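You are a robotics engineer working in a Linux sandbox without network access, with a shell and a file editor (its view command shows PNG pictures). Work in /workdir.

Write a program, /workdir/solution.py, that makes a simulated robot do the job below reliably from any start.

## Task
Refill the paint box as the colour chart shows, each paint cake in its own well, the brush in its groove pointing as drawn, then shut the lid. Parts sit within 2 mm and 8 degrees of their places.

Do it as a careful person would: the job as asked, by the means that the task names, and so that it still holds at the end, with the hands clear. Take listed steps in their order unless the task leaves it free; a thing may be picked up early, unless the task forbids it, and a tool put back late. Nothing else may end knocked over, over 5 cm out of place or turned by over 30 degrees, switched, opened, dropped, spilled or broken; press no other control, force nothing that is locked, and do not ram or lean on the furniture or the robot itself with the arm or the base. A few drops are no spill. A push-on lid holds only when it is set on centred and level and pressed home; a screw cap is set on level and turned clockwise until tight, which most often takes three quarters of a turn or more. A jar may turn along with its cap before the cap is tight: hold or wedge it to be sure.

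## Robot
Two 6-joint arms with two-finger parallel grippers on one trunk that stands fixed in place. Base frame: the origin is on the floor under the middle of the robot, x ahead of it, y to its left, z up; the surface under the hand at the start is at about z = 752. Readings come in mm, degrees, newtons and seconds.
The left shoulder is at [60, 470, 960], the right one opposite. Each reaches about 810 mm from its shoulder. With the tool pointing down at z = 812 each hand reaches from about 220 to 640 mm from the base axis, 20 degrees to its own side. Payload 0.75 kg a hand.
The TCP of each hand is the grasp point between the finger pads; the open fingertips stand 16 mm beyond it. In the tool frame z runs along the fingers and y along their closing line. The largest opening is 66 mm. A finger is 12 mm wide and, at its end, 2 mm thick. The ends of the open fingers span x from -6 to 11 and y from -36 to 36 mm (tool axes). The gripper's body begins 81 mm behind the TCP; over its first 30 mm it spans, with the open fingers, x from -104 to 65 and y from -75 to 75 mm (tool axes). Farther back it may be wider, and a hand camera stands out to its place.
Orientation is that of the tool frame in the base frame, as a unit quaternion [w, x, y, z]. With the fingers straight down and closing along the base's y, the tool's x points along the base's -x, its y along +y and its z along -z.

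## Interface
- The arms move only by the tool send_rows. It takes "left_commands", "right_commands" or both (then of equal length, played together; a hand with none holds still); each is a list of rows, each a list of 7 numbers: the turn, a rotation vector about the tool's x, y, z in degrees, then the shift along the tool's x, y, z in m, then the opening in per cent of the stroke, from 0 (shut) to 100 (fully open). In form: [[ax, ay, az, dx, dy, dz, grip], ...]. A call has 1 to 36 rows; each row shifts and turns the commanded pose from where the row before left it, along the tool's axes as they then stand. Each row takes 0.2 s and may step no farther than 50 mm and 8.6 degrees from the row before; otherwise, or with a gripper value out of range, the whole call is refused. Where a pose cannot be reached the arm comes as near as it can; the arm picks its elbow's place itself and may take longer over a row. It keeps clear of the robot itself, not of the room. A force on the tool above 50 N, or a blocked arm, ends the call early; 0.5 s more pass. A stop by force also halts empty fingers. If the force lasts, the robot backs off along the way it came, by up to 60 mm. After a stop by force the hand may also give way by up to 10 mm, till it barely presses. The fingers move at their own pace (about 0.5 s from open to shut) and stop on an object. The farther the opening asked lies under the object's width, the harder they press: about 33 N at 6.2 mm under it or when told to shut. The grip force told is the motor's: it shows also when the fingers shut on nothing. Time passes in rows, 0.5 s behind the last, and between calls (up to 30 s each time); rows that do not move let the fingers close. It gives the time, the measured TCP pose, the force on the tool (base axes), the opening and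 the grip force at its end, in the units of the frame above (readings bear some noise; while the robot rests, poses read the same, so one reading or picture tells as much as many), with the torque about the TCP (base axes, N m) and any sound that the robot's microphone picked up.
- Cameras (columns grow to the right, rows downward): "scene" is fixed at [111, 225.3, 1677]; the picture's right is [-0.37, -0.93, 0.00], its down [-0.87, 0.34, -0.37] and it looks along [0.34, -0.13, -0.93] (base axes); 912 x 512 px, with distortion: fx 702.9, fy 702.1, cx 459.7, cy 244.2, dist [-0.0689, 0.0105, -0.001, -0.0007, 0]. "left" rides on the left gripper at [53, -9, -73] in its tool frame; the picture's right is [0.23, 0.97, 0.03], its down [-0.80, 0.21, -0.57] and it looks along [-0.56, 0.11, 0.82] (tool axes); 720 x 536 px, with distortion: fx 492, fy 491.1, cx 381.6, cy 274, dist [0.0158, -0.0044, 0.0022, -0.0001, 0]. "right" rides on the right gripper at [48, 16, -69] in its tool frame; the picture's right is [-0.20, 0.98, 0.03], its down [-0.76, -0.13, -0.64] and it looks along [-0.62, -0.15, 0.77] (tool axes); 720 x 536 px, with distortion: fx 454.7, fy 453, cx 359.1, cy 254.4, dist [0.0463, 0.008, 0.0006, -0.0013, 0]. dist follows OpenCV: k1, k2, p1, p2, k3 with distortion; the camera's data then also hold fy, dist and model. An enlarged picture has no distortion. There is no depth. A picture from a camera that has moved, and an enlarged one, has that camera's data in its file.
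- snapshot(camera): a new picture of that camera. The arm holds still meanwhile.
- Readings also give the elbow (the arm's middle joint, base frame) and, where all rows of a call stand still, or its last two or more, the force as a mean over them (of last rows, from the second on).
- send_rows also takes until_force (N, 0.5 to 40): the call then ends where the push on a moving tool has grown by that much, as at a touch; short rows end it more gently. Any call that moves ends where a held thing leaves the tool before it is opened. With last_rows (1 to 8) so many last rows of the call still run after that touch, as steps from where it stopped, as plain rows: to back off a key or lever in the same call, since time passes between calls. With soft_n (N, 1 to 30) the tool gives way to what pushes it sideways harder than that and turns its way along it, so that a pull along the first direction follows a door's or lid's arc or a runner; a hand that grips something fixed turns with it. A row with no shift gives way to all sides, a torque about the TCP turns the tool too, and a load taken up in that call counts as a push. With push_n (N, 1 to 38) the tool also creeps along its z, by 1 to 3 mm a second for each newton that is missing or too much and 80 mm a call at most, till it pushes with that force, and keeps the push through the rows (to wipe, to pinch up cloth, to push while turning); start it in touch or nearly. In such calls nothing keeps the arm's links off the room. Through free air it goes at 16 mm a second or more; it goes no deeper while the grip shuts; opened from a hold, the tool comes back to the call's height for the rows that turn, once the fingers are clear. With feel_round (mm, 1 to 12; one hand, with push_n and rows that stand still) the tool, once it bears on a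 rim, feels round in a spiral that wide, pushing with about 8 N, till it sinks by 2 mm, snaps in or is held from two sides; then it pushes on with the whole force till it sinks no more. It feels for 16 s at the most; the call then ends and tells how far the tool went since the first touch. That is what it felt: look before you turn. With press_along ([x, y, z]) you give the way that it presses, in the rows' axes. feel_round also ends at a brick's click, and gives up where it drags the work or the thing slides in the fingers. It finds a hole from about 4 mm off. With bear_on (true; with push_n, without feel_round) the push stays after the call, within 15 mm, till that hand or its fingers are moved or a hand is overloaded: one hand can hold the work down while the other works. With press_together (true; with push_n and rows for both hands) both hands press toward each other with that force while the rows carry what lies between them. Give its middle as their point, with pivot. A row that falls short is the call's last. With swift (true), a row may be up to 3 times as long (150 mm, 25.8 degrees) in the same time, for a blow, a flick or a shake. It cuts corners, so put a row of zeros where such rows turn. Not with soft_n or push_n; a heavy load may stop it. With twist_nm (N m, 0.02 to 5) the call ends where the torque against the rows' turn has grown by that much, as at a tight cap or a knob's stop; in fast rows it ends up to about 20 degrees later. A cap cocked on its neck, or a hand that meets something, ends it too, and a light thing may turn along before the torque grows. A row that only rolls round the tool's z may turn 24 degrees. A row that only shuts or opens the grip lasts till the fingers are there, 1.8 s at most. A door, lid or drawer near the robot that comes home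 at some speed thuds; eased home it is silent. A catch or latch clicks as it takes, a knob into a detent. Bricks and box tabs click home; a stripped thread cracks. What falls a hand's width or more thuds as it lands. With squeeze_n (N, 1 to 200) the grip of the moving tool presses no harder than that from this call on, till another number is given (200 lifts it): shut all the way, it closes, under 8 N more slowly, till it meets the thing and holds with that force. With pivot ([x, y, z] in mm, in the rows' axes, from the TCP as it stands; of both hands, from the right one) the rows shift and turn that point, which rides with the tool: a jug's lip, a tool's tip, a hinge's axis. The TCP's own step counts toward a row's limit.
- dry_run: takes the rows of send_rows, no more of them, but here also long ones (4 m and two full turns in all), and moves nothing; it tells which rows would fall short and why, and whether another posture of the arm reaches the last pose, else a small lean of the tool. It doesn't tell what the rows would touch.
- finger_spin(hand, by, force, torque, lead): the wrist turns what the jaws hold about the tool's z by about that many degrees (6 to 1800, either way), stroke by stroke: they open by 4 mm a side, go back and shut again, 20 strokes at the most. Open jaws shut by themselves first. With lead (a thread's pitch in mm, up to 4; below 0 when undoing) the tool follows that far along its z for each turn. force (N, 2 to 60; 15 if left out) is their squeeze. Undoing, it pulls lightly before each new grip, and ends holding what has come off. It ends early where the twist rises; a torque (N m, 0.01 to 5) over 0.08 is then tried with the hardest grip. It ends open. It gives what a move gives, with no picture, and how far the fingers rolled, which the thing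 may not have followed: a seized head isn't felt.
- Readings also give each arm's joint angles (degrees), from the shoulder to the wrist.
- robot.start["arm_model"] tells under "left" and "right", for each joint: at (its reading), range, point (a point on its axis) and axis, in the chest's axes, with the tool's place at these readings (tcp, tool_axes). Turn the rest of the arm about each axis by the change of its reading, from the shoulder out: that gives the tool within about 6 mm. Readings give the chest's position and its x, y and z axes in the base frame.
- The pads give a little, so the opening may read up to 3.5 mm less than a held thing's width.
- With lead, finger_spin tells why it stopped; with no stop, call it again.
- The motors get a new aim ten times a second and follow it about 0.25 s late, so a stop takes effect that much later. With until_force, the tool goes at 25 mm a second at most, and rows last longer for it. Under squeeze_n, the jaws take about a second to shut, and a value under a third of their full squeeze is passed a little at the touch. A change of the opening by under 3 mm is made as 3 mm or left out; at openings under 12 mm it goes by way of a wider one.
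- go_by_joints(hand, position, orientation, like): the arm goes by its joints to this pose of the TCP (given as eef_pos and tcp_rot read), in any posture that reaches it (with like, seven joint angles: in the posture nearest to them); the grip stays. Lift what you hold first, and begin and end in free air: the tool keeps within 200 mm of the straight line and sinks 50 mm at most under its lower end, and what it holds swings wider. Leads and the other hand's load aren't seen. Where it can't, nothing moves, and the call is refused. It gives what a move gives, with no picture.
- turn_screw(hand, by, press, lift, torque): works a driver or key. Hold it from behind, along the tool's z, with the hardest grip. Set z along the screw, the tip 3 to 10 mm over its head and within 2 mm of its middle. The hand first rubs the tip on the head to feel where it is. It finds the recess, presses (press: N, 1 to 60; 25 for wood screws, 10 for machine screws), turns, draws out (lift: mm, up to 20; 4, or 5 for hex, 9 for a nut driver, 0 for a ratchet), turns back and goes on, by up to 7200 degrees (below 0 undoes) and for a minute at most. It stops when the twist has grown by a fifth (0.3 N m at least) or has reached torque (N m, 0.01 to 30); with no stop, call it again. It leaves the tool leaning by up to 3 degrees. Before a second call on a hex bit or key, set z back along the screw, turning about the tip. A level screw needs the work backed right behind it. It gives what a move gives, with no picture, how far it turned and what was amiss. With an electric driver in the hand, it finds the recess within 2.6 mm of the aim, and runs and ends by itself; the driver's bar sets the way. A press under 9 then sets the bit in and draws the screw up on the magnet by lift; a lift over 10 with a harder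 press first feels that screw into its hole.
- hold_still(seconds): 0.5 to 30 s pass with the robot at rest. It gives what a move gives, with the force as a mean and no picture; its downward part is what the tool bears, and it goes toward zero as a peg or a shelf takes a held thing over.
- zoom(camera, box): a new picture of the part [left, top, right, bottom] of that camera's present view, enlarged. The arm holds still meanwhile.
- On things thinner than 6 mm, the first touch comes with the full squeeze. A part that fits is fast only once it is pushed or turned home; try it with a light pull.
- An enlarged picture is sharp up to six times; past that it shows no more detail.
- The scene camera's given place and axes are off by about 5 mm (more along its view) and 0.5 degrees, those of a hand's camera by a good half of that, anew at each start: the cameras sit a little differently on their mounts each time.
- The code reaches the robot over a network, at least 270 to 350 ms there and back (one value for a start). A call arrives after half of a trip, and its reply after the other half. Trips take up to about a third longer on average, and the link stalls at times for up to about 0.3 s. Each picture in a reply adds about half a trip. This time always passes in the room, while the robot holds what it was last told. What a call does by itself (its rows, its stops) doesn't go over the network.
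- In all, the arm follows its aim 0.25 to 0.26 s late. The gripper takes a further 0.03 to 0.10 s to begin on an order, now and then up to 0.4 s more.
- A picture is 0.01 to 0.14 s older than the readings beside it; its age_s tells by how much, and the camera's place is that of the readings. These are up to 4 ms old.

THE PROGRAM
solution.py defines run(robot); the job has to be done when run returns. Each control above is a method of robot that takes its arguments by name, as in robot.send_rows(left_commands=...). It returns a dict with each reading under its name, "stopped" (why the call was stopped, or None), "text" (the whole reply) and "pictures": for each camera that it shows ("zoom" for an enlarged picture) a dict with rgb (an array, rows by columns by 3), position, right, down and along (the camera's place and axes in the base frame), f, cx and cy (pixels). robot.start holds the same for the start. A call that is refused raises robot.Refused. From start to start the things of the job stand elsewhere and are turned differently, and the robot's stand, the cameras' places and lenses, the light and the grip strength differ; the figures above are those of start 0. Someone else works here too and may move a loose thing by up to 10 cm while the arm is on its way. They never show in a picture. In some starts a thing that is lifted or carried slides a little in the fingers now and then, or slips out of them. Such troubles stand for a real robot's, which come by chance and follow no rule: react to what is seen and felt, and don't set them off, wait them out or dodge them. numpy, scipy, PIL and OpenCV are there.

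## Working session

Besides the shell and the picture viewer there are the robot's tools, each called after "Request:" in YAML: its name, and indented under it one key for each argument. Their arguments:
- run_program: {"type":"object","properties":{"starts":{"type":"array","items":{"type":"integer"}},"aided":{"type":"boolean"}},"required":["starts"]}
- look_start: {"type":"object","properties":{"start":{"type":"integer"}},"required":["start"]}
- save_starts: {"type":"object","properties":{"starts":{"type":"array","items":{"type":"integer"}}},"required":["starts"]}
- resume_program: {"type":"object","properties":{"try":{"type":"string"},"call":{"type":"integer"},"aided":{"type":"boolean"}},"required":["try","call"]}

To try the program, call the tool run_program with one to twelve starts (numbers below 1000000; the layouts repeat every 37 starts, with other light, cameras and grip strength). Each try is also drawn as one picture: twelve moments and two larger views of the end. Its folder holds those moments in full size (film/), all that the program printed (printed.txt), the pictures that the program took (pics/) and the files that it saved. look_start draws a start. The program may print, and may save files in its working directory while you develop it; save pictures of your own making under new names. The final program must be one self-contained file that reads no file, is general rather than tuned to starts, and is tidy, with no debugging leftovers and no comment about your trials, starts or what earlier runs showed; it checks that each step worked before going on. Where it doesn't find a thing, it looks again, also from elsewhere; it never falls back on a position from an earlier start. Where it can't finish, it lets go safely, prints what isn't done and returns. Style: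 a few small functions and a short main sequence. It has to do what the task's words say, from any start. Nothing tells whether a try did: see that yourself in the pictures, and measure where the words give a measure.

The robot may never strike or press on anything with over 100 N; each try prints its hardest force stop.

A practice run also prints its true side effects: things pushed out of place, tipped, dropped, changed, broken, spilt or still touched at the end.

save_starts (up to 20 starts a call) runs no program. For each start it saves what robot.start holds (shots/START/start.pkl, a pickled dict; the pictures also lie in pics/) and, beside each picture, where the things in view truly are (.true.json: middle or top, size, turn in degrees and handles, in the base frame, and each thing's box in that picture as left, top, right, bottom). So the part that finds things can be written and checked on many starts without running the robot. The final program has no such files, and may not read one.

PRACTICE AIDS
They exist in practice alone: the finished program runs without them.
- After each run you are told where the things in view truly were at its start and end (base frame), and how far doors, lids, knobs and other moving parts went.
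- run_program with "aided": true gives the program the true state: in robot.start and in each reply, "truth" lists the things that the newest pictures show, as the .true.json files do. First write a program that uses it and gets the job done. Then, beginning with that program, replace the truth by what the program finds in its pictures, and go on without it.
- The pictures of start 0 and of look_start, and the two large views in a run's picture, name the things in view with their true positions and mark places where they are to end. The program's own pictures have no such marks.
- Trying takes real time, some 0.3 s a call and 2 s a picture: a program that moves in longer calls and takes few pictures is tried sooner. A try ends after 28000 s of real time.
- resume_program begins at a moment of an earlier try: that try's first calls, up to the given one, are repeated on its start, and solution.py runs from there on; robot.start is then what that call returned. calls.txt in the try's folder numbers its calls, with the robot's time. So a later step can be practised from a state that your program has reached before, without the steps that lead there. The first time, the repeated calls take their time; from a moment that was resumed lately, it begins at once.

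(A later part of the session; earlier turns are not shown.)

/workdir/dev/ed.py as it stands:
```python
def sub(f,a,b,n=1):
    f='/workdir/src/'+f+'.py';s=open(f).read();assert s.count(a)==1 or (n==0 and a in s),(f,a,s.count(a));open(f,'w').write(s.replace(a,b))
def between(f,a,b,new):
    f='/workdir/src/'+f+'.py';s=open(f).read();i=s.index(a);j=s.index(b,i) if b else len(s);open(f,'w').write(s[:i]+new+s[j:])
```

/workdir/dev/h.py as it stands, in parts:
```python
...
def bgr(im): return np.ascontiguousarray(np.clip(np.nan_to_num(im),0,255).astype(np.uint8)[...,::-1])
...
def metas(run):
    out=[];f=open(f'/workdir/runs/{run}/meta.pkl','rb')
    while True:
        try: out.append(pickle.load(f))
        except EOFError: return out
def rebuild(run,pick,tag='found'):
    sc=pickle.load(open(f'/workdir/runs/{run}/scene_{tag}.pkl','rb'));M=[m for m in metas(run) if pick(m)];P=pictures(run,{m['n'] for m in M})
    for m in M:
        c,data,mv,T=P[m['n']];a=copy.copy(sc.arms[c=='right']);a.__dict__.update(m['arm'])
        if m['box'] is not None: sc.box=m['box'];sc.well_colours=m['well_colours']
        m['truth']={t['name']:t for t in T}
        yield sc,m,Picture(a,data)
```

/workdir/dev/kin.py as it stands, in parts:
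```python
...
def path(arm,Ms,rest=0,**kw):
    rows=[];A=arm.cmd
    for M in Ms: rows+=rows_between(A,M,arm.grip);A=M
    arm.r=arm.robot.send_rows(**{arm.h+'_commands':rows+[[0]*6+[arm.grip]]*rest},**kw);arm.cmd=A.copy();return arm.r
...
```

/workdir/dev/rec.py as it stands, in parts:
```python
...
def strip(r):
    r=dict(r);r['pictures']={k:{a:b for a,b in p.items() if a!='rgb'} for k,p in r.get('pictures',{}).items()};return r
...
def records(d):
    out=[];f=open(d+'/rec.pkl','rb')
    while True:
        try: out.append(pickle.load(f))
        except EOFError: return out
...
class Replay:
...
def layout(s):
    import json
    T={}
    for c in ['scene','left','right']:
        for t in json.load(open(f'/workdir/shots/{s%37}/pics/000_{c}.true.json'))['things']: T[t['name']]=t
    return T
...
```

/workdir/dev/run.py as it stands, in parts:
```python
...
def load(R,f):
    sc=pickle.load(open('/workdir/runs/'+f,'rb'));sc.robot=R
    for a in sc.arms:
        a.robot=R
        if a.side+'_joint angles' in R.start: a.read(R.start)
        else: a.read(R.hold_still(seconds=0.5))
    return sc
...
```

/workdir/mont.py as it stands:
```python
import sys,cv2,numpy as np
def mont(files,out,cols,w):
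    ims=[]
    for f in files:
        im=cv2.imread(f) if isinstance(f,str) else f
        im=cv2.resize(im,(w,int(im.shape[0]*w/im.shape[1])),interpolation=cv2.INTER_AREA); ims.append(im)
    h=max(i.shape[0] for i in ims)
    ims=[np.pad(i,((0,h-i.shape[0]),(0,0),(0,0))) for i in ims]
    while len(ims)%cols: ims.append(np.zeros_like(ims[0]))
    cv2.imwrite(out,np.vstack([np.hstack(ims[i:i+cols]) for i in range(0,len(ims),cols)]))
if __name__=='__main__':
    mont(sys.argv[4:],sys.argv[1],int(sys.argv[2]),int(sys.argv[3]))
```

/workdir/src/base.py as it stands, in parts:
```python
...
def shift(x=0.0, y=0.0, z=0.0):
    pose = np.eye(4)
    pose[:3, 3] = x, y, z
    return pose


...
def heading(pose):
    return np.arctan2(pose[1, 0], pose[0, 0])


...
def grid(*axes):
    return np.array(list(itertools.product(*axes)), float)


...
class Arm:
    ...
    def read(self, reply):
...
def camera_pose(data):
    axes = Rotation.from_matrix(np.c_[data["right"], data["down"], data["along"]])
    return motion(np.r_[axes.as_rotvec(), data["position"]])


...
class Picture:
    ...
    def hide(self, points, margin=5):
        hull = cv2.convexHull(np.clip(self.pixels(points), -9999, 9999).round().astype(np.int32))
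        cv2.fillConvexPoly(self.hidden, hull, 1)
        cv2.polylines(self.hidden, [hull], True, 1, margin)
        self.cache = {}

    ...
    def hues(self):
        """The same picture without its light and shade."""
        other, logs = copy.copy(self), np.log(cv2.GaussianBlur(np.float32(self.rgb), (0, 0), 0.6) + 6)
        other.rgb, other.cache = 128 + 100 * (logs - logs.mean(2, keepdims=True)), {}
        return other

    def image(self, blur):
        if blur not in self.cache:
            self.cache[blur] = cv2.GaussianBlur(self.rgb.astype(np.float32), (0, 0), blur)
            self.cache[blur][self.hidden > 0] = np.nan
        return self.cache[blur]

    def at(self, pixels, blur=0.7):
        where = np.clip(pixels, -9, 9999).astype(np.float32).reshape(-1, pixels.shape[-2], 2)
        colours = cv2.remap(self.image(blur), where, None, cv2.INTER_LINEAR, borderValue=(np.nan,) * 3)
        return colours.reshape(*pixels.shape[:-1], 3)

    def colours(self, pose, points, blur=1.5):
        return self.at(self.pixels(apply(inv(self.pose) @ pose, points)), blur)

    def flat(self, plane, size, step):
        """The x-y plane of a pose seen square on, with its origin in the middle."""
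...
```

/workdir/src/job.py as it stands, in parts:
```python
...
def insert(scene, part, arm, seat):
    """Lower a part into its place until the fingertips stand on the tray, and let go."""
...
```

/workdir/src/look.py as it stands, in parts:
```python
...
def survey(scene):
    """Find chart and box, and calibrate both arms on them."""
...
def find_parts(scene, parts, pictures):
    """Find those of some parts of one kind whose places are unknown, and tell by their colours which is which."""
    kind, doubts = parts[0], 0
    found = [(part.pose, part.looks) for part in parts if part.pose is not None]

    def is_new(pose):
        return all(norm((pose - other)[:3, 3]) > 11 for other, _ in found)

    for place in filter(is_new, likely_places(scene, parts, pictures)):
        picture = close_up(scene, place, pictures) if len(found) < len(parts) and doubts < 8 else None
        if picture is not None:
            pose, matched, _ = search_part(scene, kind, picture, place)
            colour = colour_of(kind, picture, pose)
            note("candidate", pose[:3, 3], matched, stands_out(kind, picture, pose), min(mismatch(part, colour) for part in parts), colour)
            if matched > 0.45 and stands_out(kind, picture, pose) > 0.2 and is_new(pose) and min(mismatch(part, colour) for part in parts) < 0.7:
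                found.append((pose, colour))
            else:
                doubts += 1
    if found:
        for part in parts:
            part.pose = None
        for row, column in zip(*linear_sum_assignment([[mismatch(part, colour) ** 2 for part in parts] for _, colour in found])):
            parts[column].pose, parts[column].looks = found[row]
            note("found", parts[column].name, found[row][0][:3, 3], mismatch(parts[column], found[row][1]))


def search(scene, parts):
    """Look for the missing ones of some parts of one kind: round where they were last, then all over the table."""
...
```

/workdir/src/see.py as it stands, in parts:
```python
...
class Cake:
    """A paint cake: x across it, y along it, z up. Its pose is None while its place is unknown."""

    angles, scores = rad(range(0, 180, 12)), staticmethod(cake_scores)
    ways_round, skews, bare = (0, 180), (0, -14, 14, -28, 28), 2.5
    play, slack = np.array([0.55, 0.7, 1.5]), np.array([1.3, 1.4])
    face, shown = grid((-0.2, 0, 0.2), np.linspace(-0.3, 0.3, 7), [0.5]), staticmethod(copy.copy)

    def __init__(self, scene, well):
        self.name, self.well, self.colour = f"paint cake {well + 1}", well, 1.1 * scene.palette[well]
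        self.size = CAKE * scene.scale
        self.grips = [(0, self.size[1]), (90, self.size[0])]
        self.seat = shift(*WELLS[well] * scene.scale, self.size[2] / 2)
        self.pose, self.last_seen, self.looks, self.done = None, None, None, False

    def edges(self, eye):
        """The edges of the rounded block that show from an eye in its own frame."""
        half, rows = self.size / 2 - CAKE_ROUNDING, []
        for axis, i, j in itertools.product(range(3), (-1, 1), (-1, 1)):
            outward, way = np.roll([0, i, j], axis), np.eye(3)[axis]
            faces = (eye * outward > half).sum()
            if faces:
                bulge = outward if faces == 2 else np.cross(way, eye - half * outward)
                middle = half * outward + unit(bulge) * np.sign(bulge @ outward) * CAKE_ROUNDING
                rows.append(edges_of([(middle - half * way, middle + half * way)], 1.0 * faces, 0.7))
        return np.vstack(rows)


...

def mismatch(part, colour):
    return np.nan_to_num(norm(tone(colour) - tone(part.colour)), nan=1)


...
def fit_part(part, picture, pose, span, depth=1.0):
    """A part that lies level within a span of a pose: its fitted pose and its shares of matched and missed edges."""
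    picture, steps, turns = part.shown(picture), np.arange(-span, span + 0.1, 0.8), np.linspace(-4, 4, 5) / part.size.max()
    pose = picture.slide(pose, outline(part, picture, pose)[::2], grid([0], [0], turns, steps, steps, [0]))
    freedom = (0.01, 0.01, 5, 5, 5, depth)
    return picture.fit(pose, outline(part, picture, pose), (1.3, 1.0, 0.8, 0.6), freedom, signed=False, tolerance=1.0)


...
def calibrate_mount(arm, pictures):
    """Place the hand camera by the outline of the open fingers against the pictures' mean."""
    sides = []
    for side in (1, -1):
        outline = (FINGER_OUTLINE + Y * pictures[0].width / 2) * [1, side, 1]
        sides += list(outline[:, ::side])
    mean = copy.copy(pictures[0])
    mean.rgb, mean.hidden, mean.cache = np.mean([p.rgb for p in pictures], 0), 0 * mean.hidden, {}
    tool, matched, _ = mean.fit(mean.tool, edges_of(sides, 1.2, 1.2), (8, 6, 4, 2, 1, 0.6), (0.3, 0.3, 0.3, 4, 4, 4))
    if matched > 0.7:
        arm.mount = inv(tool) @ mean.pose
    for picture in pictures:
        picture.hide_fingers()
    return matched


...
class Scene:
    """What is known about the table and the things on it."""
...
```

View /workdir/v/a1.png

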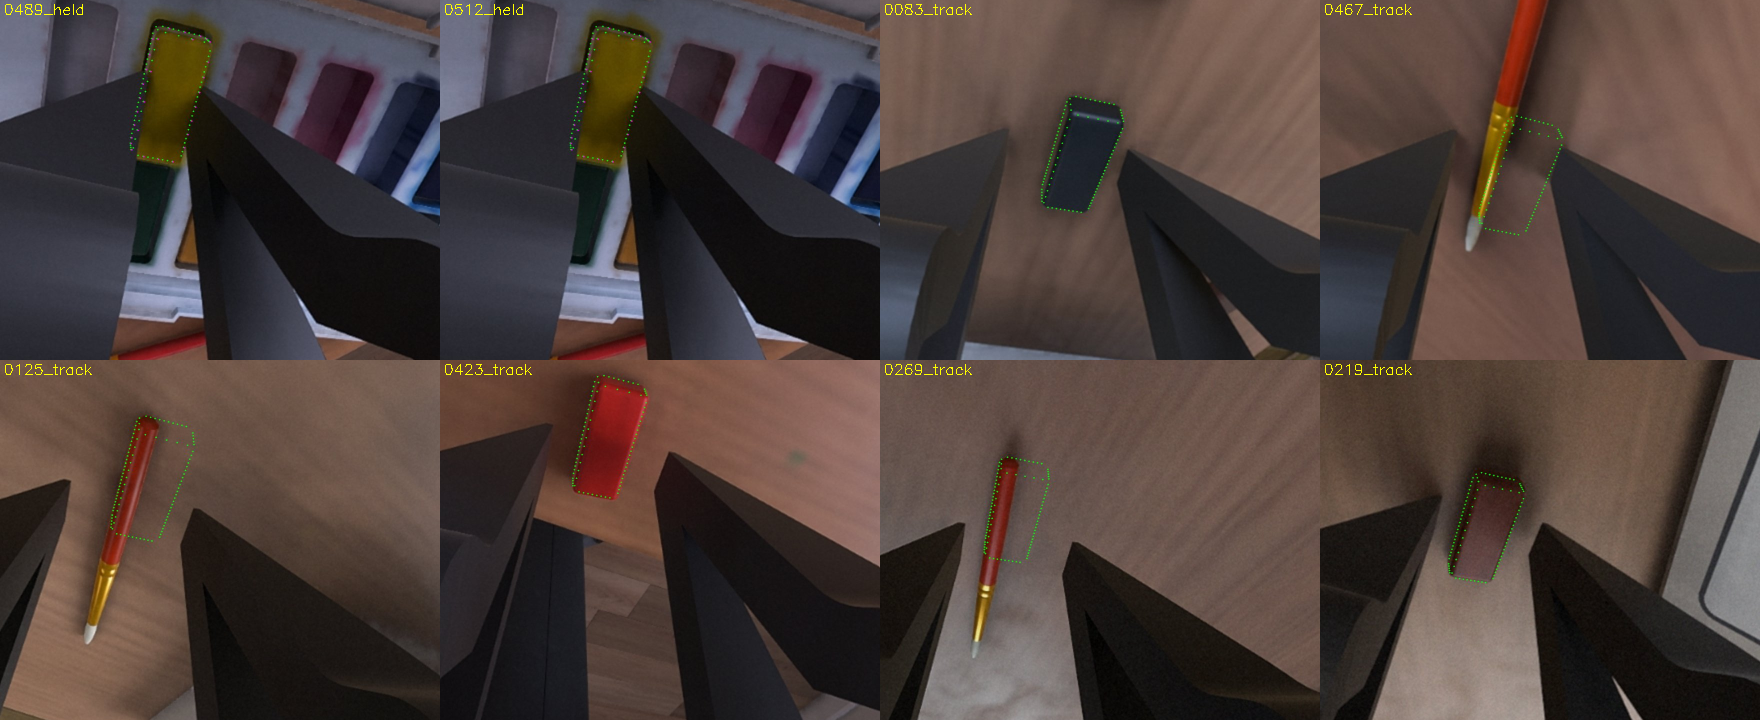

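```bash
cd /workdir && cat > t44.py <<'EOF'
import sys;sys.path.insert(0,'dev')
from h import *
import re
for d in sorted(glob.glob(f'runs/{sys.argv[1]}_start*')):
    R=[r for r in rec.records(d) if not isinstance(r[2],str)];L=open(d+'/log.txt').read().splitlines()
    try: M={m['n']:m for m in metas(d[5:])}
    except: continue
    out={'left':[],'right':[]}
    for l in L:
        if 'PRESSED' in l:
            v=[float(x) for x in re.findall(r'-?\d+\.?\d*',l)];n=int(v[0]);m=M[n];s=m['side']
            if m['part']==12: continue
            q=R[n-1][2][s+'_tcp_rot'];ty=Rotation.from_quat(np.roll(q,-1)).as_matrix()[:,1]
            sg=np.sign(ty@m['box'][:3,0]);ok=max(v[4],v[3]+4.9)<1.35
            out[s].append((v[1]*sg,ok,v[2],v[4],v[5]))
    for s,o in out.items():
        if o: print(d[9:],s[0],' '.join(('%.1f'%a[0])+('' if a[1] else 'X(%.1f,%.1f,%.1f)'%a[2:]) for a in sorted(o)))
    dz=[];mv=None
    for name,kw,r in R:
        if 'squeeze_n' in kw:
            s='left' if 'left_commands' in kw else 'right';dz.append(r[s+'_eef_pos'][2]-mv[s+'_eef_pos'][2])
        if 'left_eef_pos' in r: mv=r
    print('     grip dz',' '.join('%.1f'%x for x in dz))
EOF
python3 t44.py 027
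```

```text
start11 l -1.5X(1.1,1.6,2.1) -0.4 -0.3 -0.1 -0.0 0.1 0.1 0.2 0.3 0.3 0.5 0.7 0.7
     grip dz -0.3 -1.4 -0.7 -0.4 -0.5 -0.7 -0.8 -0.9 -0.6 -0.3 -0.3 0.0 0.5 0.0 -0.5 -0.7 -0.2
start12 l -1.4X(2.3,3.0,2.9) -1.4X(1.4,3.2,2.9) -1.3X(1.2,3.0,2.9) -1.2X(2.7,3.0,2.9) -1.0X(0.5,1.9,2.0) -0.9X(1.8,3.3,2.9) -0.8X(0.2,1.8,2.0) -0.8X(-0.4,1.9,2.0) -0.7X(2.2,3.1,2.9) -0.7X(-0.9,2.6,3.1) -0.5 -0.5 -0.4 -0.4 -0.4X(0.1,2.0,2.0) -0.3 -0.3 -0.2X(0.4,2.1,2.0) -0.2 -0.1 -0.0 0.1 0.1 0.2 0.6X(1.8,1.9,2.5) 0.7X(1.6,2.7,3.1)
     grip dz -0.7 -0.4 0.0 -0.1 -0.4 -0.9 0.0 -0.6 -0.2 -0.5 -0.5 -0.6 -0.1 -0.3 -0.5 -0.1 0.0 0.1 -0.3 -1.3 0.2 -0.1 0.0 0.3 -0.3 0.0 0.0 0.0
start2 l -0.6X(-0.1,1.0,1.8) -0.6 -0.5X(1.0,1.0,1.8) -0.5 -0.3 -0.3X(0.3,0.7,1.8) 0.0X(0.3,1.0,1.8) 0.1X(0.6,0.7,1.8) 0.1 0.1 0.2 0.2 0.4 0.5X(-0.3,0.8,1.8) 0.6 0.6X(0.3,0.8,1.8) 0.6 0.7 0.8
     grip dz -3.2 -2.3 -2.4 -1.8 -2.5 -2.7 -0.2 -0.8 -0.6 -0.2 0.1 -1.6 -1.9 -2.6 -3.0 -0.7 -0.3 -1.4 0.4 -2.0 0.3 0.8 -0.4 1.0 -0.9 -0.9 -0.4 -1.0 0.2 -0.2
start20 l -1.4X(0.6,1.4,1.8) -1.0X(0.3,1.2,2.1) -1.0X(0.7,2.5,3.8) -0.9 -0.8X(0.4,1.1,2.1) -0.7 -0.5 -0.4 -0.3 -0.2 -0.1 -0.1 -0.0 0.7 0.8 1.0 1.7X(1.3,4.8,2.3)
     grip dz -0.8 -1.1 0.0 -0.1 -0.6 -1.0 -0.9 -0.3 -1.8 0.0 -2.3 -1.1 -3.0 -2.1 -0.7 -1.2 -2.2 -2.5 -0.7 -0.2 0.0 0.2 -0.5 0.1 -0.9 0.2 -1.6 -1.7 -1.1 -0.6 -0.2
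start24 l -0.7 -0.6 -0.2 -0.2 0.2 0.2 0.2 0.2 0.3 0.3 0.5 0.5 0.8X(0.6,2.6,2.6) 2.1X(0.9,1.7,2.0)
     grip dz -0.1 0.9 -0.1 0.0 -0.2 0.0 -2.2 -0.7 0.5 -1.2 -0.4 -1.0 -1.1 -1.6 0.0 -1.5 -1.0 -0.3 1.4 -0.3 -1.4 0.2 -0.1 0.0 -1.4 -0.6 0.7 -0.2 0.2
start31 l -2.2X(-0.9,2.1,2.6) -0.5 -0.5 -0.5 -0.3 -0.3 -0.3 0.0 0.1 0.1 0.2 0.3 0.8
     grip dz -0.4 -1.3 -1.1 -1.7 -2.0 0.4 -0.6 -2.7 -0.2 0.1 -1.6 -0.6 -1.8 -0.7 -2.4 -2.0 -0.4 -0.3 -0.3 -3.0 0.2 -3.2 -3.2 -0.4 -1.2 0.2 -2.3 -1.6 -0.4 -2.1 -1.0 -2.7 -0.6 -0.6 -1.8 -1.3 -1.4 0.2 0.0 0.1
start4 l -0.5 -0.3 -0.2 -0.2 -0.1 0.1 0.1 0.1 0.2 0.5 0.5 0.6
     grip dz -0.7 -0.9 -0.7 -0.4 -0.8 -1.1 -2.1 -0.8 -2.2 -0.2 -2.9 -0.5 0.3 -1.7 -1.8 -0.1 0.0 -0.2 0.2 -0.8
start8 l -0.7 -0.6 -0.6 -0.3 -0.3 -0.2 -0.0 0.0 0.1 0.2 0.2 0.2 1.4X(-1.1,2.8,2.8)
     grip dz 0.5 0.0 -0.1 -0.4 0.0 -0.4 -0.1 -0.1 -0.1 0.0 -0.8 0.1 -0.2 -0.3 0.2 -0.1 -0.1 -0.2 -0.3 0.2 -0.2 -0.1
start9 l -0.4 -0.3 -0.3 -0.2 -0.0 0.0 0.1 0.3 0.3 0.4 0.5 0.5X(-0.1,1.5,2.9) 0.6X(-0.2,1.6,2.9) 0.6
     grip dz -1.5 0.0 0.3 -0.6 -0.2 0.0 0.4 0.1 -0.4 0.0 -0.1 -1.4 -1.6 0.4 -0.3 -1.1 -0.5 -0.1 0.0 -0.2 0.1 -0.1 0.0 0.1 -0.9 0.0 -0.1
```

```bash
cd /workdir && cat > t45.py <<'EOF'
import sys;sys.path.insert(0,'dev')
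from h import *
import re
A=[];F=[]
for d in sorted(sum([glob.glob(f'runs/{r}_start*') for r in sys.argv[1:]],[])):
    L=open(d+'/log.txt').read().splitlines();cur=[];name=None
    def flush():
        if cur:
            c=np.array(cur);ax=1 if 'brush' in name else 2;F.append(c[0,ax])
            if len(c)>1:
                A.extend(c[1:,ax])
                if abs(np.median(c[-3:,ax]))>.45 or abs(c[0,ax])>1.2 or abs(c[-1,-1]-c[0,-1])>.4: print(d[5:],name[:24],int(c[0,0]),'along',c[:,ax],'m',c[0,7:9],c[-1,7:9],'w',c[[0,-1],-1])
    for l in L:
        if 'CARRY' in l: flush();cur=[];name=l.split('CARRY')[1]
        if '  held' in l: cur.append([float(x) for x in re.findall(r'-?\d+\.?\d*',l)])
    flush()
print(np.percentile(F,[1,5,25,50,75,95,99]),np.percentile(A,[1,5,25,50,75,95,99]))
EOF
python3 t45.py 027 | cut -c1-230
```

```text
027_start11  paint cake 9 0.00 left  179 along [-0.49 -0.45 -0.50 -0.51 -0.86] m [0.33 0.13] [0.20 0.28] w [12.10 12.10]
027_start11  paint cake 6 0.00 left  215 along [ 0.40 -0.36 -0.39 -0.31 -0.70 -0.33 -1.03] m [0.29 0.18] [0.22 0.27] w [12.10 12.10]
027_start11  paint cake 8 0.00 left  251 along [ 0.73 -0.54 -0.67 -0.67 -1.04] m [0.29 0.18] [0.20 0.31] w [12.10 12.10]
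027_start11  paint cake 11 2.55 left 340 along [-1.17  0.85  0.84  0.83  0.81] m [0.20 0.33] [0.29 0.21] w [12.40 12.10]
027_start12  paint cake 10 0.00 left 105 along [ 0.36 -0.39  0.35 -0.46 -0.74] m [0.20 0.22] [0.17 0.27] w [10.60 10.60]
027_start12  paint cake 4 0.27 left  810 along [-0.03 -0.05 -0.68 -0.71 -0.43 -0.85] m [0.19 0.24] [0.19 0.26] w [10.60 10.60]
027_start12  paint cake 2 0.01 left  904 along [ 1.03 -0.50 -0.50 -0.52 -0.53] m [0.17 0.27] [0.22 0.23] w [10.60 10.60]
027_start12  the brush 0.00 left 5.1 1028 along [-0.43 -1.71 -1.76 -1.87 -1.58] m [0.30 0.01] [0.25 0.07] w [3.80 3.80]
027_start2  paint cake 9 inf left 2 208 along [-1.23 -0.17 -0.23 -0.18 -0.17 -0.12 -0.19 -0.12 -0.14 -0.12 -0.61 -0.13 -0.12  0.46 -0.14 -2.12 -0.10 -0.16 -0.19] m [0.24 0.16] [0.24 0.18] w [11.80 11.80]
027_start2  paint cake 6 0.28 left  434 along [ 0.62  0.01 -0.80 -0.80  0.03] m [0.22 0.23] [0.28 0.16] w [11.80 11.80]
027_start20  paint cake 8 3.04 left  192 along [1.36 0.05 0.32 0.42 0.10] m [0.26 0.14] [0.23 0.16] w [11.00 11.00]
027_start20  paint cake 3 0.30 left  530 along [ 0.60 -0.06  0.71  0.60 -1.36] m [0.26 0.17] [0.30 0.16] w [11.00 11.00]
027_start20  paint cake 6 1.15 left  567 along [ 1.89  0.18  0.22  0.31 -0.04] m [0.24 0.17] [0.27 0.15] w [11.00 11.00]
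027_start20  paint cake 5 0.63 left  601 along [ 0.08 -0.88 -0.81 -0.82 -1.42 -1.43 -1.38 -1.50 -0.57] m [0.22 0.23] [0.30 0.17] w [11.00 11.00]
027_start20  paint cake 4 0.00 left  669 along [-0.42 -0.50 -0.45 -0.62 -0.68 -0.65 -0.66] m [0.25 0.22] [0.25 0.24] w [11.00 11.00]
027_start24  paint cake 3 0.00 left  206 along [-0.12 -0.67 -0.63 -0.82 -0.59] m [0.24 0.19] [0.18 0.28] w [11.00 11.00]
027_start24  paint cake 10 2.41 left 542 along [ 1.93 -0.01  0.67  0.08  1.40] m [0.26 0.13] [0.21 0.17] w [10.80 10.80]
027_start24  the brush 0.00 left 5.2 823 along [0.13 0.80 0.80 0.85 0.85 0.83] m [0.19 0.19] [0.34 0.05] w [4.00 4.00]
027_start31  paint cake 3 0.00 left  123 along [0.35 0.51 0.51 0.46 0.44] m [0.24 0.19] [0.21 0.22] w [11.30 11.30]
027_start4  paint cake 3 0.00 left  222 along [ 0.24 -0.50 -0.52 -0.54  0.04] m [0.26 0.20] [0.18 0.27] w [11.00 11.00]
027_start4  paint cake 10 0.38 left 438 along [ 0.70 -0.00  0.01 -0.69 -1.63] m [0.20 0.26] [0.20 0.28] w [11.00 11.00]
027_start4  paint cake 4 0.27 left  531 along [ 0.14 -0.03 -0.69 -0.88 -0.90] m [0.24 0.27] [0.25 0.27] w [11.00 11.00]
027_start4  the brush 0.00 left 5.3 564 along [1.98 0.03 0.05 0.06 0.05] m [0.26 0.20] [0.25 0.21] w [3.90 3.90]
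027_start8  paint cake 1 1.08 left  483 along [ 1.34 -0.01  0.15  0.19  0.74] m [0.26 0.16] [0.26 0.15] w [11.60 11.60]
027_start8  paint cake 12 0.00 left 541 along [ 0.35  0.10 -0.26 -0.26 -0.81 -0.25 -0.96] m [0.27 0.16] [0.26 0.19] w [11.60 11.60]
027_start8  the brush 0.27 left 5.5 697 along [ 1.42  0.07 -0.01 -0.01 -0.03] m [0.44 0.00] [0.25 0.21] w [4.20 4.20]
027_start9  paint cake 6 2.54 left  123 along [-0.27  0.01  0.09  0.10 -1.01  0.02 -0.30  0.08 -0.05] m [0.31 0.18] [0.32 0.16] w [11.90 11.50]
027_start9  paint cake 9 0.27 left  193 along [-0.05 -1.28 -1.36 -1.46 -0.52] m [0.26 0.20] [0.25 0.21] w [11.50 11.50]
027_start9  paint cake 11 1.08 left 487 along [ 0.41 -1.26 -1.18 -1.17 -1.41] m [0.32 0.11] [0.23 0.22] w [11.50 11.50]
[-1.00 -0.80 -0.25  0.01  0.38  1.38  2.08] [-1.72 -0.96 -0.21 -0.06  0.07  0.53  0.84]
```

```bash
cd /workdir && cat > t46.py <<'EOF'
import sys;sys.path.insert(0,'dev')
from h import *
ims=[]
for d in sorted(glob.glob(f'runs/{sys.argv[1]}_start*')):
    if not os.path.exists(d+'/meta.pkl'): continue
    for sc,m,p in rebuild(d[5:],lambda m:m['tag']=='after' and m['part']==12):
        b=sc.parts[12];box,mt,ms=p.fit(sc.box,WELL_EDGES*sc.scale,(4,2,1,.6),(1,1,5,20,20,20))
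        seat=box@shift(z=-b.size[2]/2-1.5)@b.seat
        pose,a,c=fit_part(b,p,seat,3,0.7)
        print(d[9:],'dir',round(np.degrees(heading(b.seat))),'in box',(inv(box)@pose)[:3,3]-[*b.seat[:2,3],0],'%.2f %.2f'%(a,c),[l.split('PRESSED')[1][:40] for l in open(d+'/log.txt') if 'PRESSED' in l][-1].strip(),[l.split('brush')[1][:22] for l in open(d+'/log.txt') if 'RESULT the brush' in l][-1])
        ims.append(bgr(p.flat(box@shift(0,-37*sc.scale,-1),(130,30),.15)))
mont(ims,'v/a1.png',2,860)
EOF
python3 t46.py 027; python3 - <<'EOF'
import json
t=json.load(open('/workdir/shots/0/pics/000_scene.true.json'));print(t.keys());print([x for x in t['things'] if 'brush' in x['name'] or 'box' in x['name']][:3]);print({k:v for k,v in t.items() if k!='things'})
EOF
```

```text
start11 dir 180 in box [ 0.20  0.83 -1.17] 0.47 0.43 [0.31 0.46 -2.39] 0.03 0.18  [0.25 0.44 15.00] yaw
start12 dir 180 in box [-0.76 -2.30 -1.06] 0.59 0.22 [-0.26 -0.01 -2.54] 0.13 0.49  [-0.45 0.15 14.00] ya
start2 dir 180 in box [ 0.09  0.44 -2.17] 0.57 0.19 [0.06 0.56 -2.24] 0.46 0.18  [0.96 -0.80 14.00] ya
start20 dir 180 in box [ 0.19  0.04 -1.63] 0.71 0.29 [0.04 0.25 -2.68] -0.37 0.40  [0.03 0.19 14.00] yaw
start24 dir 180 in box [ 0.31  0.26 -0.94] 0.72 0.15 [0.05 0.21 -2.87] 0.06 0.63  [0.81 -0.02 14.00] ya
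start31 dir 180 in box [ 0.24 -0.51 -1.44] 0.73 0.27 [0.18 0.67 -2.72] -0.17 0.63  [1.59 0.94 14.00] yaw
start4 dir 180 in box [-0.75 -0.09 -1.71] 0.59 0.41 [-0.47 0.31 -1.89] -0.02 -0.25  [-0.61 0.22 14.00] ya
start8 dir 180 in box [-0.87 -0.45 -3.20] 0.67 0.12 [0.50 -0.17 -2.30] 0.34 0.32  [1.08 -1.03 14.00] ya
start9 dir 180 in box [ 0.25  1.04 -1.96] 0.66 0.34 [0.27 0.02 -2.91] -0.25 0.45  [1.11 1.36 15.00] yaw
dict_keys(['time_s', 'things'])
[{'name': 'watercolour paint box', 'centre': [426.0, 161.0, 760.0], 'size': [140.0, 89.0, 17.0], 'yaw': 90.0, 'tilt': 0, 'foot_top_z': [752.0, 769.0], 'box': [350, 224, 468, 320]}, {'name': 'pocket paintbrush', 'centre': [435.0, 306.0, 754.0], 'size': [80.0, 5.0, 5.0], 'yaw': 12.0, 'tilt': 0, 'foot_top_z': [751.0, 757.0], 'box': [314, 319, 323, 329]}, {'name': 'paint box lid', 'centre': [499.0, 161.0, 805.0], 'handles': [[518.0, 161.0, 843.0]], 'moves': 'turns', 'axis': [0.0, 1.0, 0.0], 'pivot': [470.0, 161.0, 769.0], 'now': 122.0, 'shut_open': [0.0, 122.0], 'box': [346, 170, 445, 259]}]
{'time_s': 0.0}
```

View /workdir/v/a1.png

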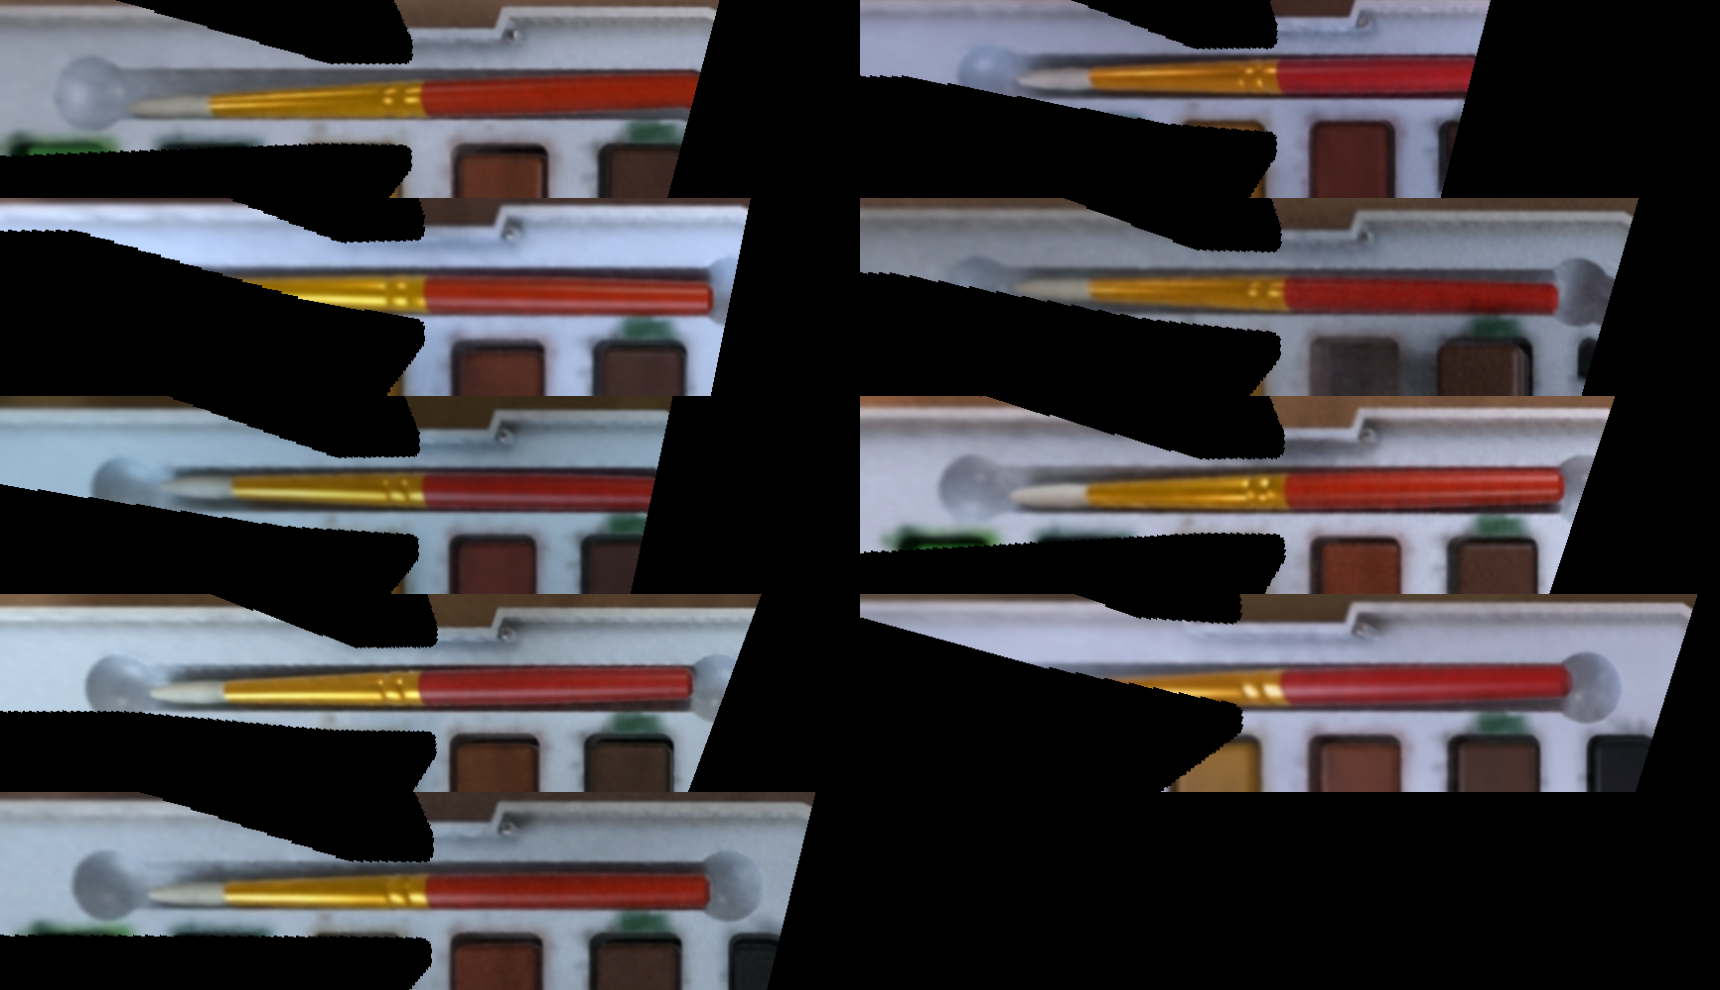

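View /workdir/runs/027_start20/film.png

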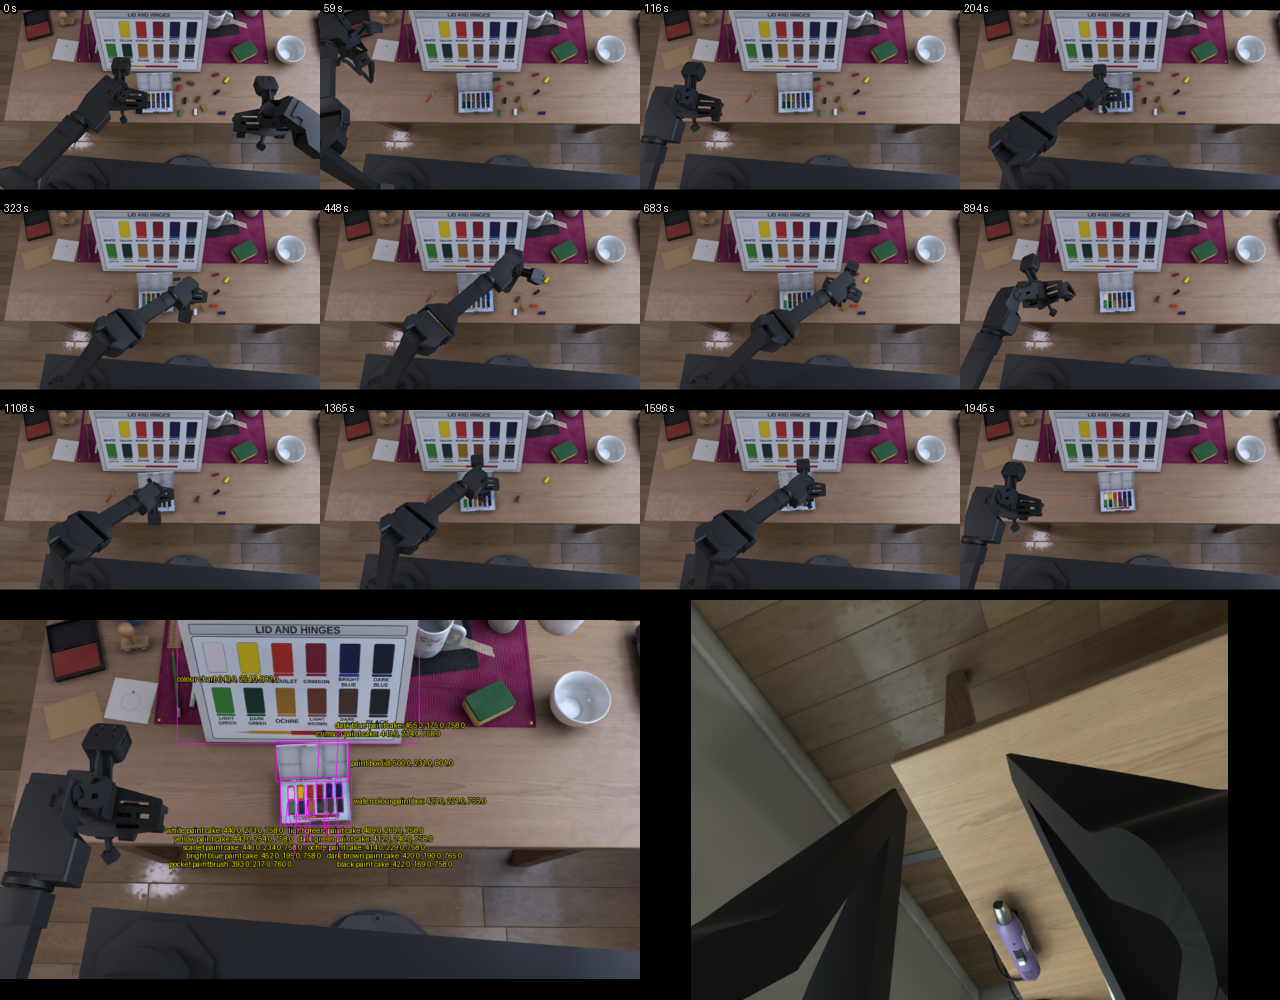

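```bash
cd /workdir && ls runs/027_start20 runs/027_start20/film pics start0/pics; grep -l GROOVE t*.py dev/*.py dev/src_021/*; grep -n "GROOVE" dev/src_021/*.py | head -4
```

```text
pics:

runs/027_start20:
calls.txt
dbg
film
film.png
log.txt
meta.pkl
pics
printed.txt
rec.pkl
scene_105.pkl
scene_134.pkl
scene_177.pkl
scene_212.pkl
scene_272.pkl
scene_305.pkl
scene_363.pkl
scene_423.pkl
scene_465.pkl
scene_511.pkl
scene_549.pkl
scene_586.pkl
scene_59.pkl
scene_631.pkl
scene_654.pkl
scene_694.pkl
scene_716.pkl
scene_764.pkl
scene_838.pkl
scene_881.pkl
scene_894.pkl
scene_908.pkl
scene_923.pkl
scene_cakes.pkl
scene_found.pkl
solution.py

runs/027_start20/film:
00_0s.png
01_59s.png
02_116s.png
03_204s.png
04_323s.png
05_448s.png
06_683s.png
07_894s.png
08_1108s.png
09_1365s.png
10_1596s.png
11_1945s.png

start0/pics:
000_left.json
000_left.png
000_right.json
000_right.png
000_scene.json
000_scene.png
dev/src_021/see.py
dev/src_021/see.py:20:GROOVE = np.array([-0.8, -37.55])
dev/src_021/see.py:200:        self.seat = shift(*GROOVE * scene.scale, self.size[2] / 2) @ turn(Z * direction)grep: dev/src_021/__pycache__: Is a directory
```

```bash
cd /workdir && cat > t47.py <<'EOF'
import sys;sys.path.insert(0,'dev')
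from h import *
out=[];G=[]
for d in sorted(glob.glob(f'runs/027_start*')):
    R=[r for r in rec.records(d) if not isinstance(r[2],str)]
    class Rb: start=R[0][2]
    arms={s:Arm(Rb,s) for s in('left','right')};o=[];g=[]
    for i in range(3,len(R)):
        name,kw,r=R[i]
        if name!='send_rows': continue
        s='left' if 'left_commands' in kw else 'right';rows=np.array(kw[s+'_commands']);a=arms[s]
        if len(rows)==2 and not rows[:,:6].any():
            if R[i-1][0]=='snapshot' and R[i-2][0]=='send_rows' and 'push_n' not in R[i-2][1] and 'squeeze_n' not in kw:
                p0=np.array(R[i-2][2][s+'_eef_pos']);p1=(camera_pose(R[i-1][2]['pictures'][s])@inv(a.given_mount))[:3,3];p2=np.array(r[s+'_eef_pos'])
                o.append((p1[2]-p0[2],p2[2]-p1[2]))
            if 'squeeze_n' in kw and R[i-1][0]=='send_rows':
                a.read(R[i-1][2]);q0=a.joints;P0=a.pose;a.read(r);g.append(np.r_[np.degrees(a.joints-q0),(inv(P0)@a.pose)[:3,3],a.width,r['clock']-R[i-1][2]['clock']])
    if o: print(d[9:],'air: end->snap',np.mean(o,0)[0].round(2),'snap->grip',np.array(o)[:,1]);G+=g
G=np.array(G);print(G.mean(0),G.std(0));print(G[G[:,8]>2][:14])
EOF
python3 t47.py
```

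```text
start11 air: end->snap 0.19 snap->grip [ 0.30  1.19  0.28  0.24  0.32  0.23  0.66  0.72  0.97  0.76 -0.77  0.66  1.35]
start12 air: end->snap 0.1 snap->grip [ 0.53  0.14  3.05  0.14  0.03  0.24  1.26  1.03  0.25  0.90 -0.11  0.08  1.78]
start2 air: end->snap -0.08 snap->grip [ 0.27  0.48  0.59  1.41  0.43  0.08  1.30  1.23  1.39  0.82  2.05 -0.01  0.90  1.78]
start20 air: end->snap 0.38 snap->grip [ 1.32  0.30  0.88  1.32  1.15 -0.40 -0.06 -0.18 -0.33  0.19  2.59  1.13  1.53  0.65]
start24 air: end->snap 0.08 snap->grip [ 0.76 -0.16  0.82  0.08  0.07 -0.22  2.37  0.11 -0.10  1.81  0.81  3.69  0.20]
start31 air: end->snap 0.36 snap->grip [ 1.05  0.70  1.97  0.31  1.27  0.06  1.33 -0.03  1.29  1.04  1.84 -0.40  0.66]
start4 air: end->snap 0.38 snap->grip [ 0.16  0.03  0.71  1.18  0.27  1.42  0.44  1.48  0.31  0.05 -0.02  2.15  2.23]
start8 air: end->snap -0.04 snap->grip [ 0.81  1.10  2.24  1.27  1.42  2.68  0.00  1.71  0.16  0.00  2.62  1.17 -0.40]
start9 air: end->snap 0.36 snap->grip [ 0.42  1.64  2.39  0.74 -0.01 -0.22  0.47  0.68 -0.47  3.51  2.52 -0.24  1.24]
[ 0.00  0.10 -0.04 -0.01  0.01 -0.01 -0.05 -0.01  0.73 13.97  1.63] [0.03 0.12 0.19 0.16 0.25 0.19 0.76 0.72 0.81 6.04 0.18]
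[[-0.01  0.38 -0.05  0.10  0.26 -0.10 -1.18  0.61  3.45 11.80  1.80]
 [-0.02  0.26  0.00 -0.01  0.32 -0.10 -1.19  1.11  2.57 11.80  1.80]
 [-0.01  0.05  0.42 -0.00 -0.10  0.00 -1.11  0.87  2.67 11.80  1.80]
 [ 0.07  0.05  0.45  0.19 -0.18 -0.30 -1.60 -0.39  2.83 11.80  2.00]
 [ 0.01  0.31  0.01  0.11  0.36 -0.60 -1.66  0.59  3.10 11.80  2.10]
 [ 0.01  0.24 -0.01  0.00  0.32 -0.00 -1.18 -1.82  2.37 11.80  1.80]
 [-0.02  0.29 -0.01  0.09  0.19 -0.20 -1.17 -1.52  2.79 11.80  2.20]
 [-0.04  0.23  0.01 -0.11  0.04  0.00  1.13 -0.39  2.31 11.00  1.80]
 [ 0.06  0.21  0.19 -0.18  0.09  0.00  1.83  0.57  3.04 11.00  1.80]
 [-0.02  0.25 -0.07  0.03  0.10  0.00  0.79  0.11  2.13 11.00  1.60]
 [ 0.03  0.27 -0.08  0.01  0.43  0.00 -0.12  1.96  2.21 11.00  1.60]
 [-0.01  0.26 -0.01 -0.20  0.41  0.30  0.93  2.18  2.52 11.00  1.80]
 [-0.00  0.04  0.36 -0.01 -0.37 -0.10  0.47  0.79  2.12 10.80  1.60]
 [-0.04  0.51 -0.51  0.22  0.38 -0.20 -0.72  0.09  2.65 11.40  1.80]]
```

```bash
cd /workdir && cp -r src dev/src_027 && cat > /tmp/e2.py <<'EOF'
import sys;sys.path.insert(0,'dev')
from ed import *
sub('base','''        cv2.polylines(self.hidden, [hull], True, 1, margin)
        self.cache = {}''','''        cv2.polylines(self.hidden, [hull], True, 1, margin)
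        self.image.cache_clear()''')
sub('base','other.rgb, other.cache = 128 + 100 * (logs - logs.mean(2, keepdims=True)), {}','other.rgb = 128 + 100 * (logs - logs.mean(2, keepdims=True))')
between('base','    def image(self, blur):','    def at(self','''    @functools.lru_cache(maxsize=6)
    def image(self, blur):
        image = cv2.GaussianBlur(self.rgb.astype(np.float32), (0, 0), blur)
        image[self.hidden > 0] = np.nan
        return image

''')
sub('see','mean.rgb, mean.hidden, mean.cache = np.mean([p.rgb for p in pictures], 0), 0 * mean.hidden, {}','mean.rgb, mean.hidden = sum(np.float32(p.rgb) for p in pictures) / len(pictures), 0 * mean.hidden')
sub('see','''def mismatch(part''','''def patchiness(part, picture, pose):
    """How much the colour varies over a part's face."""
    logs = np.log(picture.colours(pose, part.face * part.size) / picture.arm.white + 0.12)
    return np.nanpercentile(norm(logs - np.nanmedian(logs, axis=0), axis=1), 80)


def mismatch(part''')
sub('see','grid((-0.2, 0, 0.2), np.linspace(-0.3, 0.3, 7), [0.5])','grid(np.linspace(-0.25, 0.25, 5), np.linspace(-0.3, 0.3, 7), [0.5])')
sub('look','min(mismatch(part, colour) for part in parts), colour)','min(mismatch(part, colour) for part in parts), patchiness(kind, picture, pose), colour)')
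EOF
python3 /tmp/e2.py; cat > t48.py <<'EOF'
import sys;sys.path.insert(0,'dev')
from h import *
import resource,io
for d in sys.argv[1:]:
    R=rec.Replay(d);dbg.LOG=io.StringIO();sc=Scene(R);t=time.time()
    try:
        survey(sc);find_parts(sc,sc.parts[-1:],sc.pictures);find_parts(sc,sc.parts[:-1],sc.pictures)
        if any(p.pose is None for p in sc.parts[:-1]): search(sc,sc.parts[:-1])
    except rec.End: print('END')
    T=rec.layout(int(d.split('start')[-1]));print(d,round(time.time()-t),resource.getrusage(0).ru_maxrss//1024,'MB')
    for l in dbg.LOG.getvalue().splitlines():
        if l.startswith('cand'):
            v=l.replace('[','').replace(']','').split();p=np.array(v[1:3],float)
            n=min(T,key=lambda n:norm(T[n]['centre'][:2]-p));ok=norm(T[n]['centre'][:2]-p)<9
            if not ok or float(v[4])<.65 or float(v[7])>.08: print('  ',n[:11] if ok else 'FALSE '+n[:6],*v[4:8])
EOF
export OMP_NUM_THREADS=1; (python3 t48.py runs/027_start{6,20,2,12,31} > /tmp/o1 2>&1 &  python3 t48.py runs/027_start{9,11,24,4,8} > /tmp/o2 2>&1; wait); cat /tmp/o1 /tmp/o2
```

```text
END
runs/027_start6 27 330 MB
   bright blue 0.79 1.26 0.24 0.16
   FALSE pocket 0.31 0.68 0.08 0.41
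   dark brown  0.63 0.51 0.08 0.04
   FALSE light  0.36 0.02 0.30 0.03
   FALSE pocket 0.35 0.12 0.16 0.08
   light brown 0.43 0.42 0.09 0.03
   FALSE pocket 0.31 0.68 0.08 0.41
   FALSE crimso 0.43 0.06 0.23 0.11
   FALSE crimso 0.34 0.07 0.20 0.14
   FALSE light  0.19 0.03 0.26 0.02
runs/027_start20 22 367 MB
   bright blue 0.93 1.36 0.27 0.16
   FALSE bright 0.14 0.01 0.24 0.02
   light brown 0.57 0.35 0.07 0.09
   FALSE pocket 0.49 0.64 0.08 0.45
runs/027_start2 23 368 MB
   yellow pain 0.91 1.39 0.20 0.19
   FALSE crimso 0.81 0.67 0.29 0.05
   bright blue 0.62 1.09 0.24 0.16
   FALSE pocket 0.33 0.72 0.26 0.45
   light brown 0.47 0.29 0.14 0.03
   dark brown  0.41 0.26 0.03 0.04
   FALSE pocket 0.52 0.33 0.11 0.46
runs/027_start12 23 405 MB
   bright blue 0.76 1.23 0.17 0.16
   crimson pai 0.45 0.73 0.09 0.03
   FALSE pocket 0.35 0.21 0.18 0.39
   FALSE pocket 0.40 0.49 0.15 0.37
   FALSE pocket 0.35 0.06 0.12 0.20
   light brown 0.60 0.28 0.06 0.05
runs/027_start31 23 405 MB
   FALSE pocket 0.75 0.33 0.19 0.05
   FALSE yellow 0.76 1.46 0.42 0.04
   bright blue 0.95 1.22 0.22 0.14
   scarlet pai 0.64 0.93 0.29 0.05
   FALSE pocket 0.22 0.02 0.30 0.03
   FALSE pocket 0.59 0.03 0.07 0.02
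   FALSE pocket 0.43 0.09 0.16 0.36
   FALSE pocket 0.34 0.04 0.23 0.05
   light brown 0.47 0.48 0.08 0.05
runs/027_start9 22 359 MB
   FALSE pocket 0.84 1.32 0.34 0.05
   dark green  0.62 1.31 0.23 0.06
   bright blue 0.72 1.23 0.32 0.17
   dark blue p 0.57 1.30 0.09 0.05
   light brown 0.59 0.54 0.09 0.07
   FALSE pocket 0.49 0.27 0.17 0.72
   FALSE pocket 0.28 0.34 0.14 0.78
   FALSE pocket 0.40 0.16 0.23 0.58
runs/027_start11 20 359 MB
   bright blue 0.86 1.16 0.20 0.15
   dark brown  0.59 0.68 0.05 0.03
   FALSE pocket 0.49 0.49 0.05 0.35
runs/027_start24 25 385 MB
   bright blue 0.80 1.34 0.32 0.16
   dark brown  0.61 0.51 0.09 0.03
   FALSE light  0.23 0.03 0.37 0.02
   FALSE pocket 0.37 0.07 0.19 0.34
   FALSE pocket 0.36 0.07 0.21 0.18
   FALSE light  0.35 0.05 0.36 0.04
   FALSE pocket 0.37 0.08 0.21 0.19
runs/027_start4 22 385 MB
   FALSE pocket 0.99 0.87 0.09 0.05
   FALSE bright 0.70 1.15 0.18 0.15
   dark green  0.56 1.28 0.15 0.06
   FALSE pocket 0.38 0.79 0.18 0.51
runs/027_start8 22 385 MB
   bright blue 0.75 0.92 0.17 0.14
   black paint 0.63 1.04 0.06 0.04
   ochre paint 0.62 0.48 0.22 0.03
   FALSE pocket 0.36 0.43 0.06 0.35
   FALSE pocket 0.42 0.42 0.04 0.32
   FALSE scarle 0.22 0.02 0.31 0.03
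   FALSE pocket 0.36 0.43 0.06 0.35
   light brown 0.57 0.33 0.11 0.06
```

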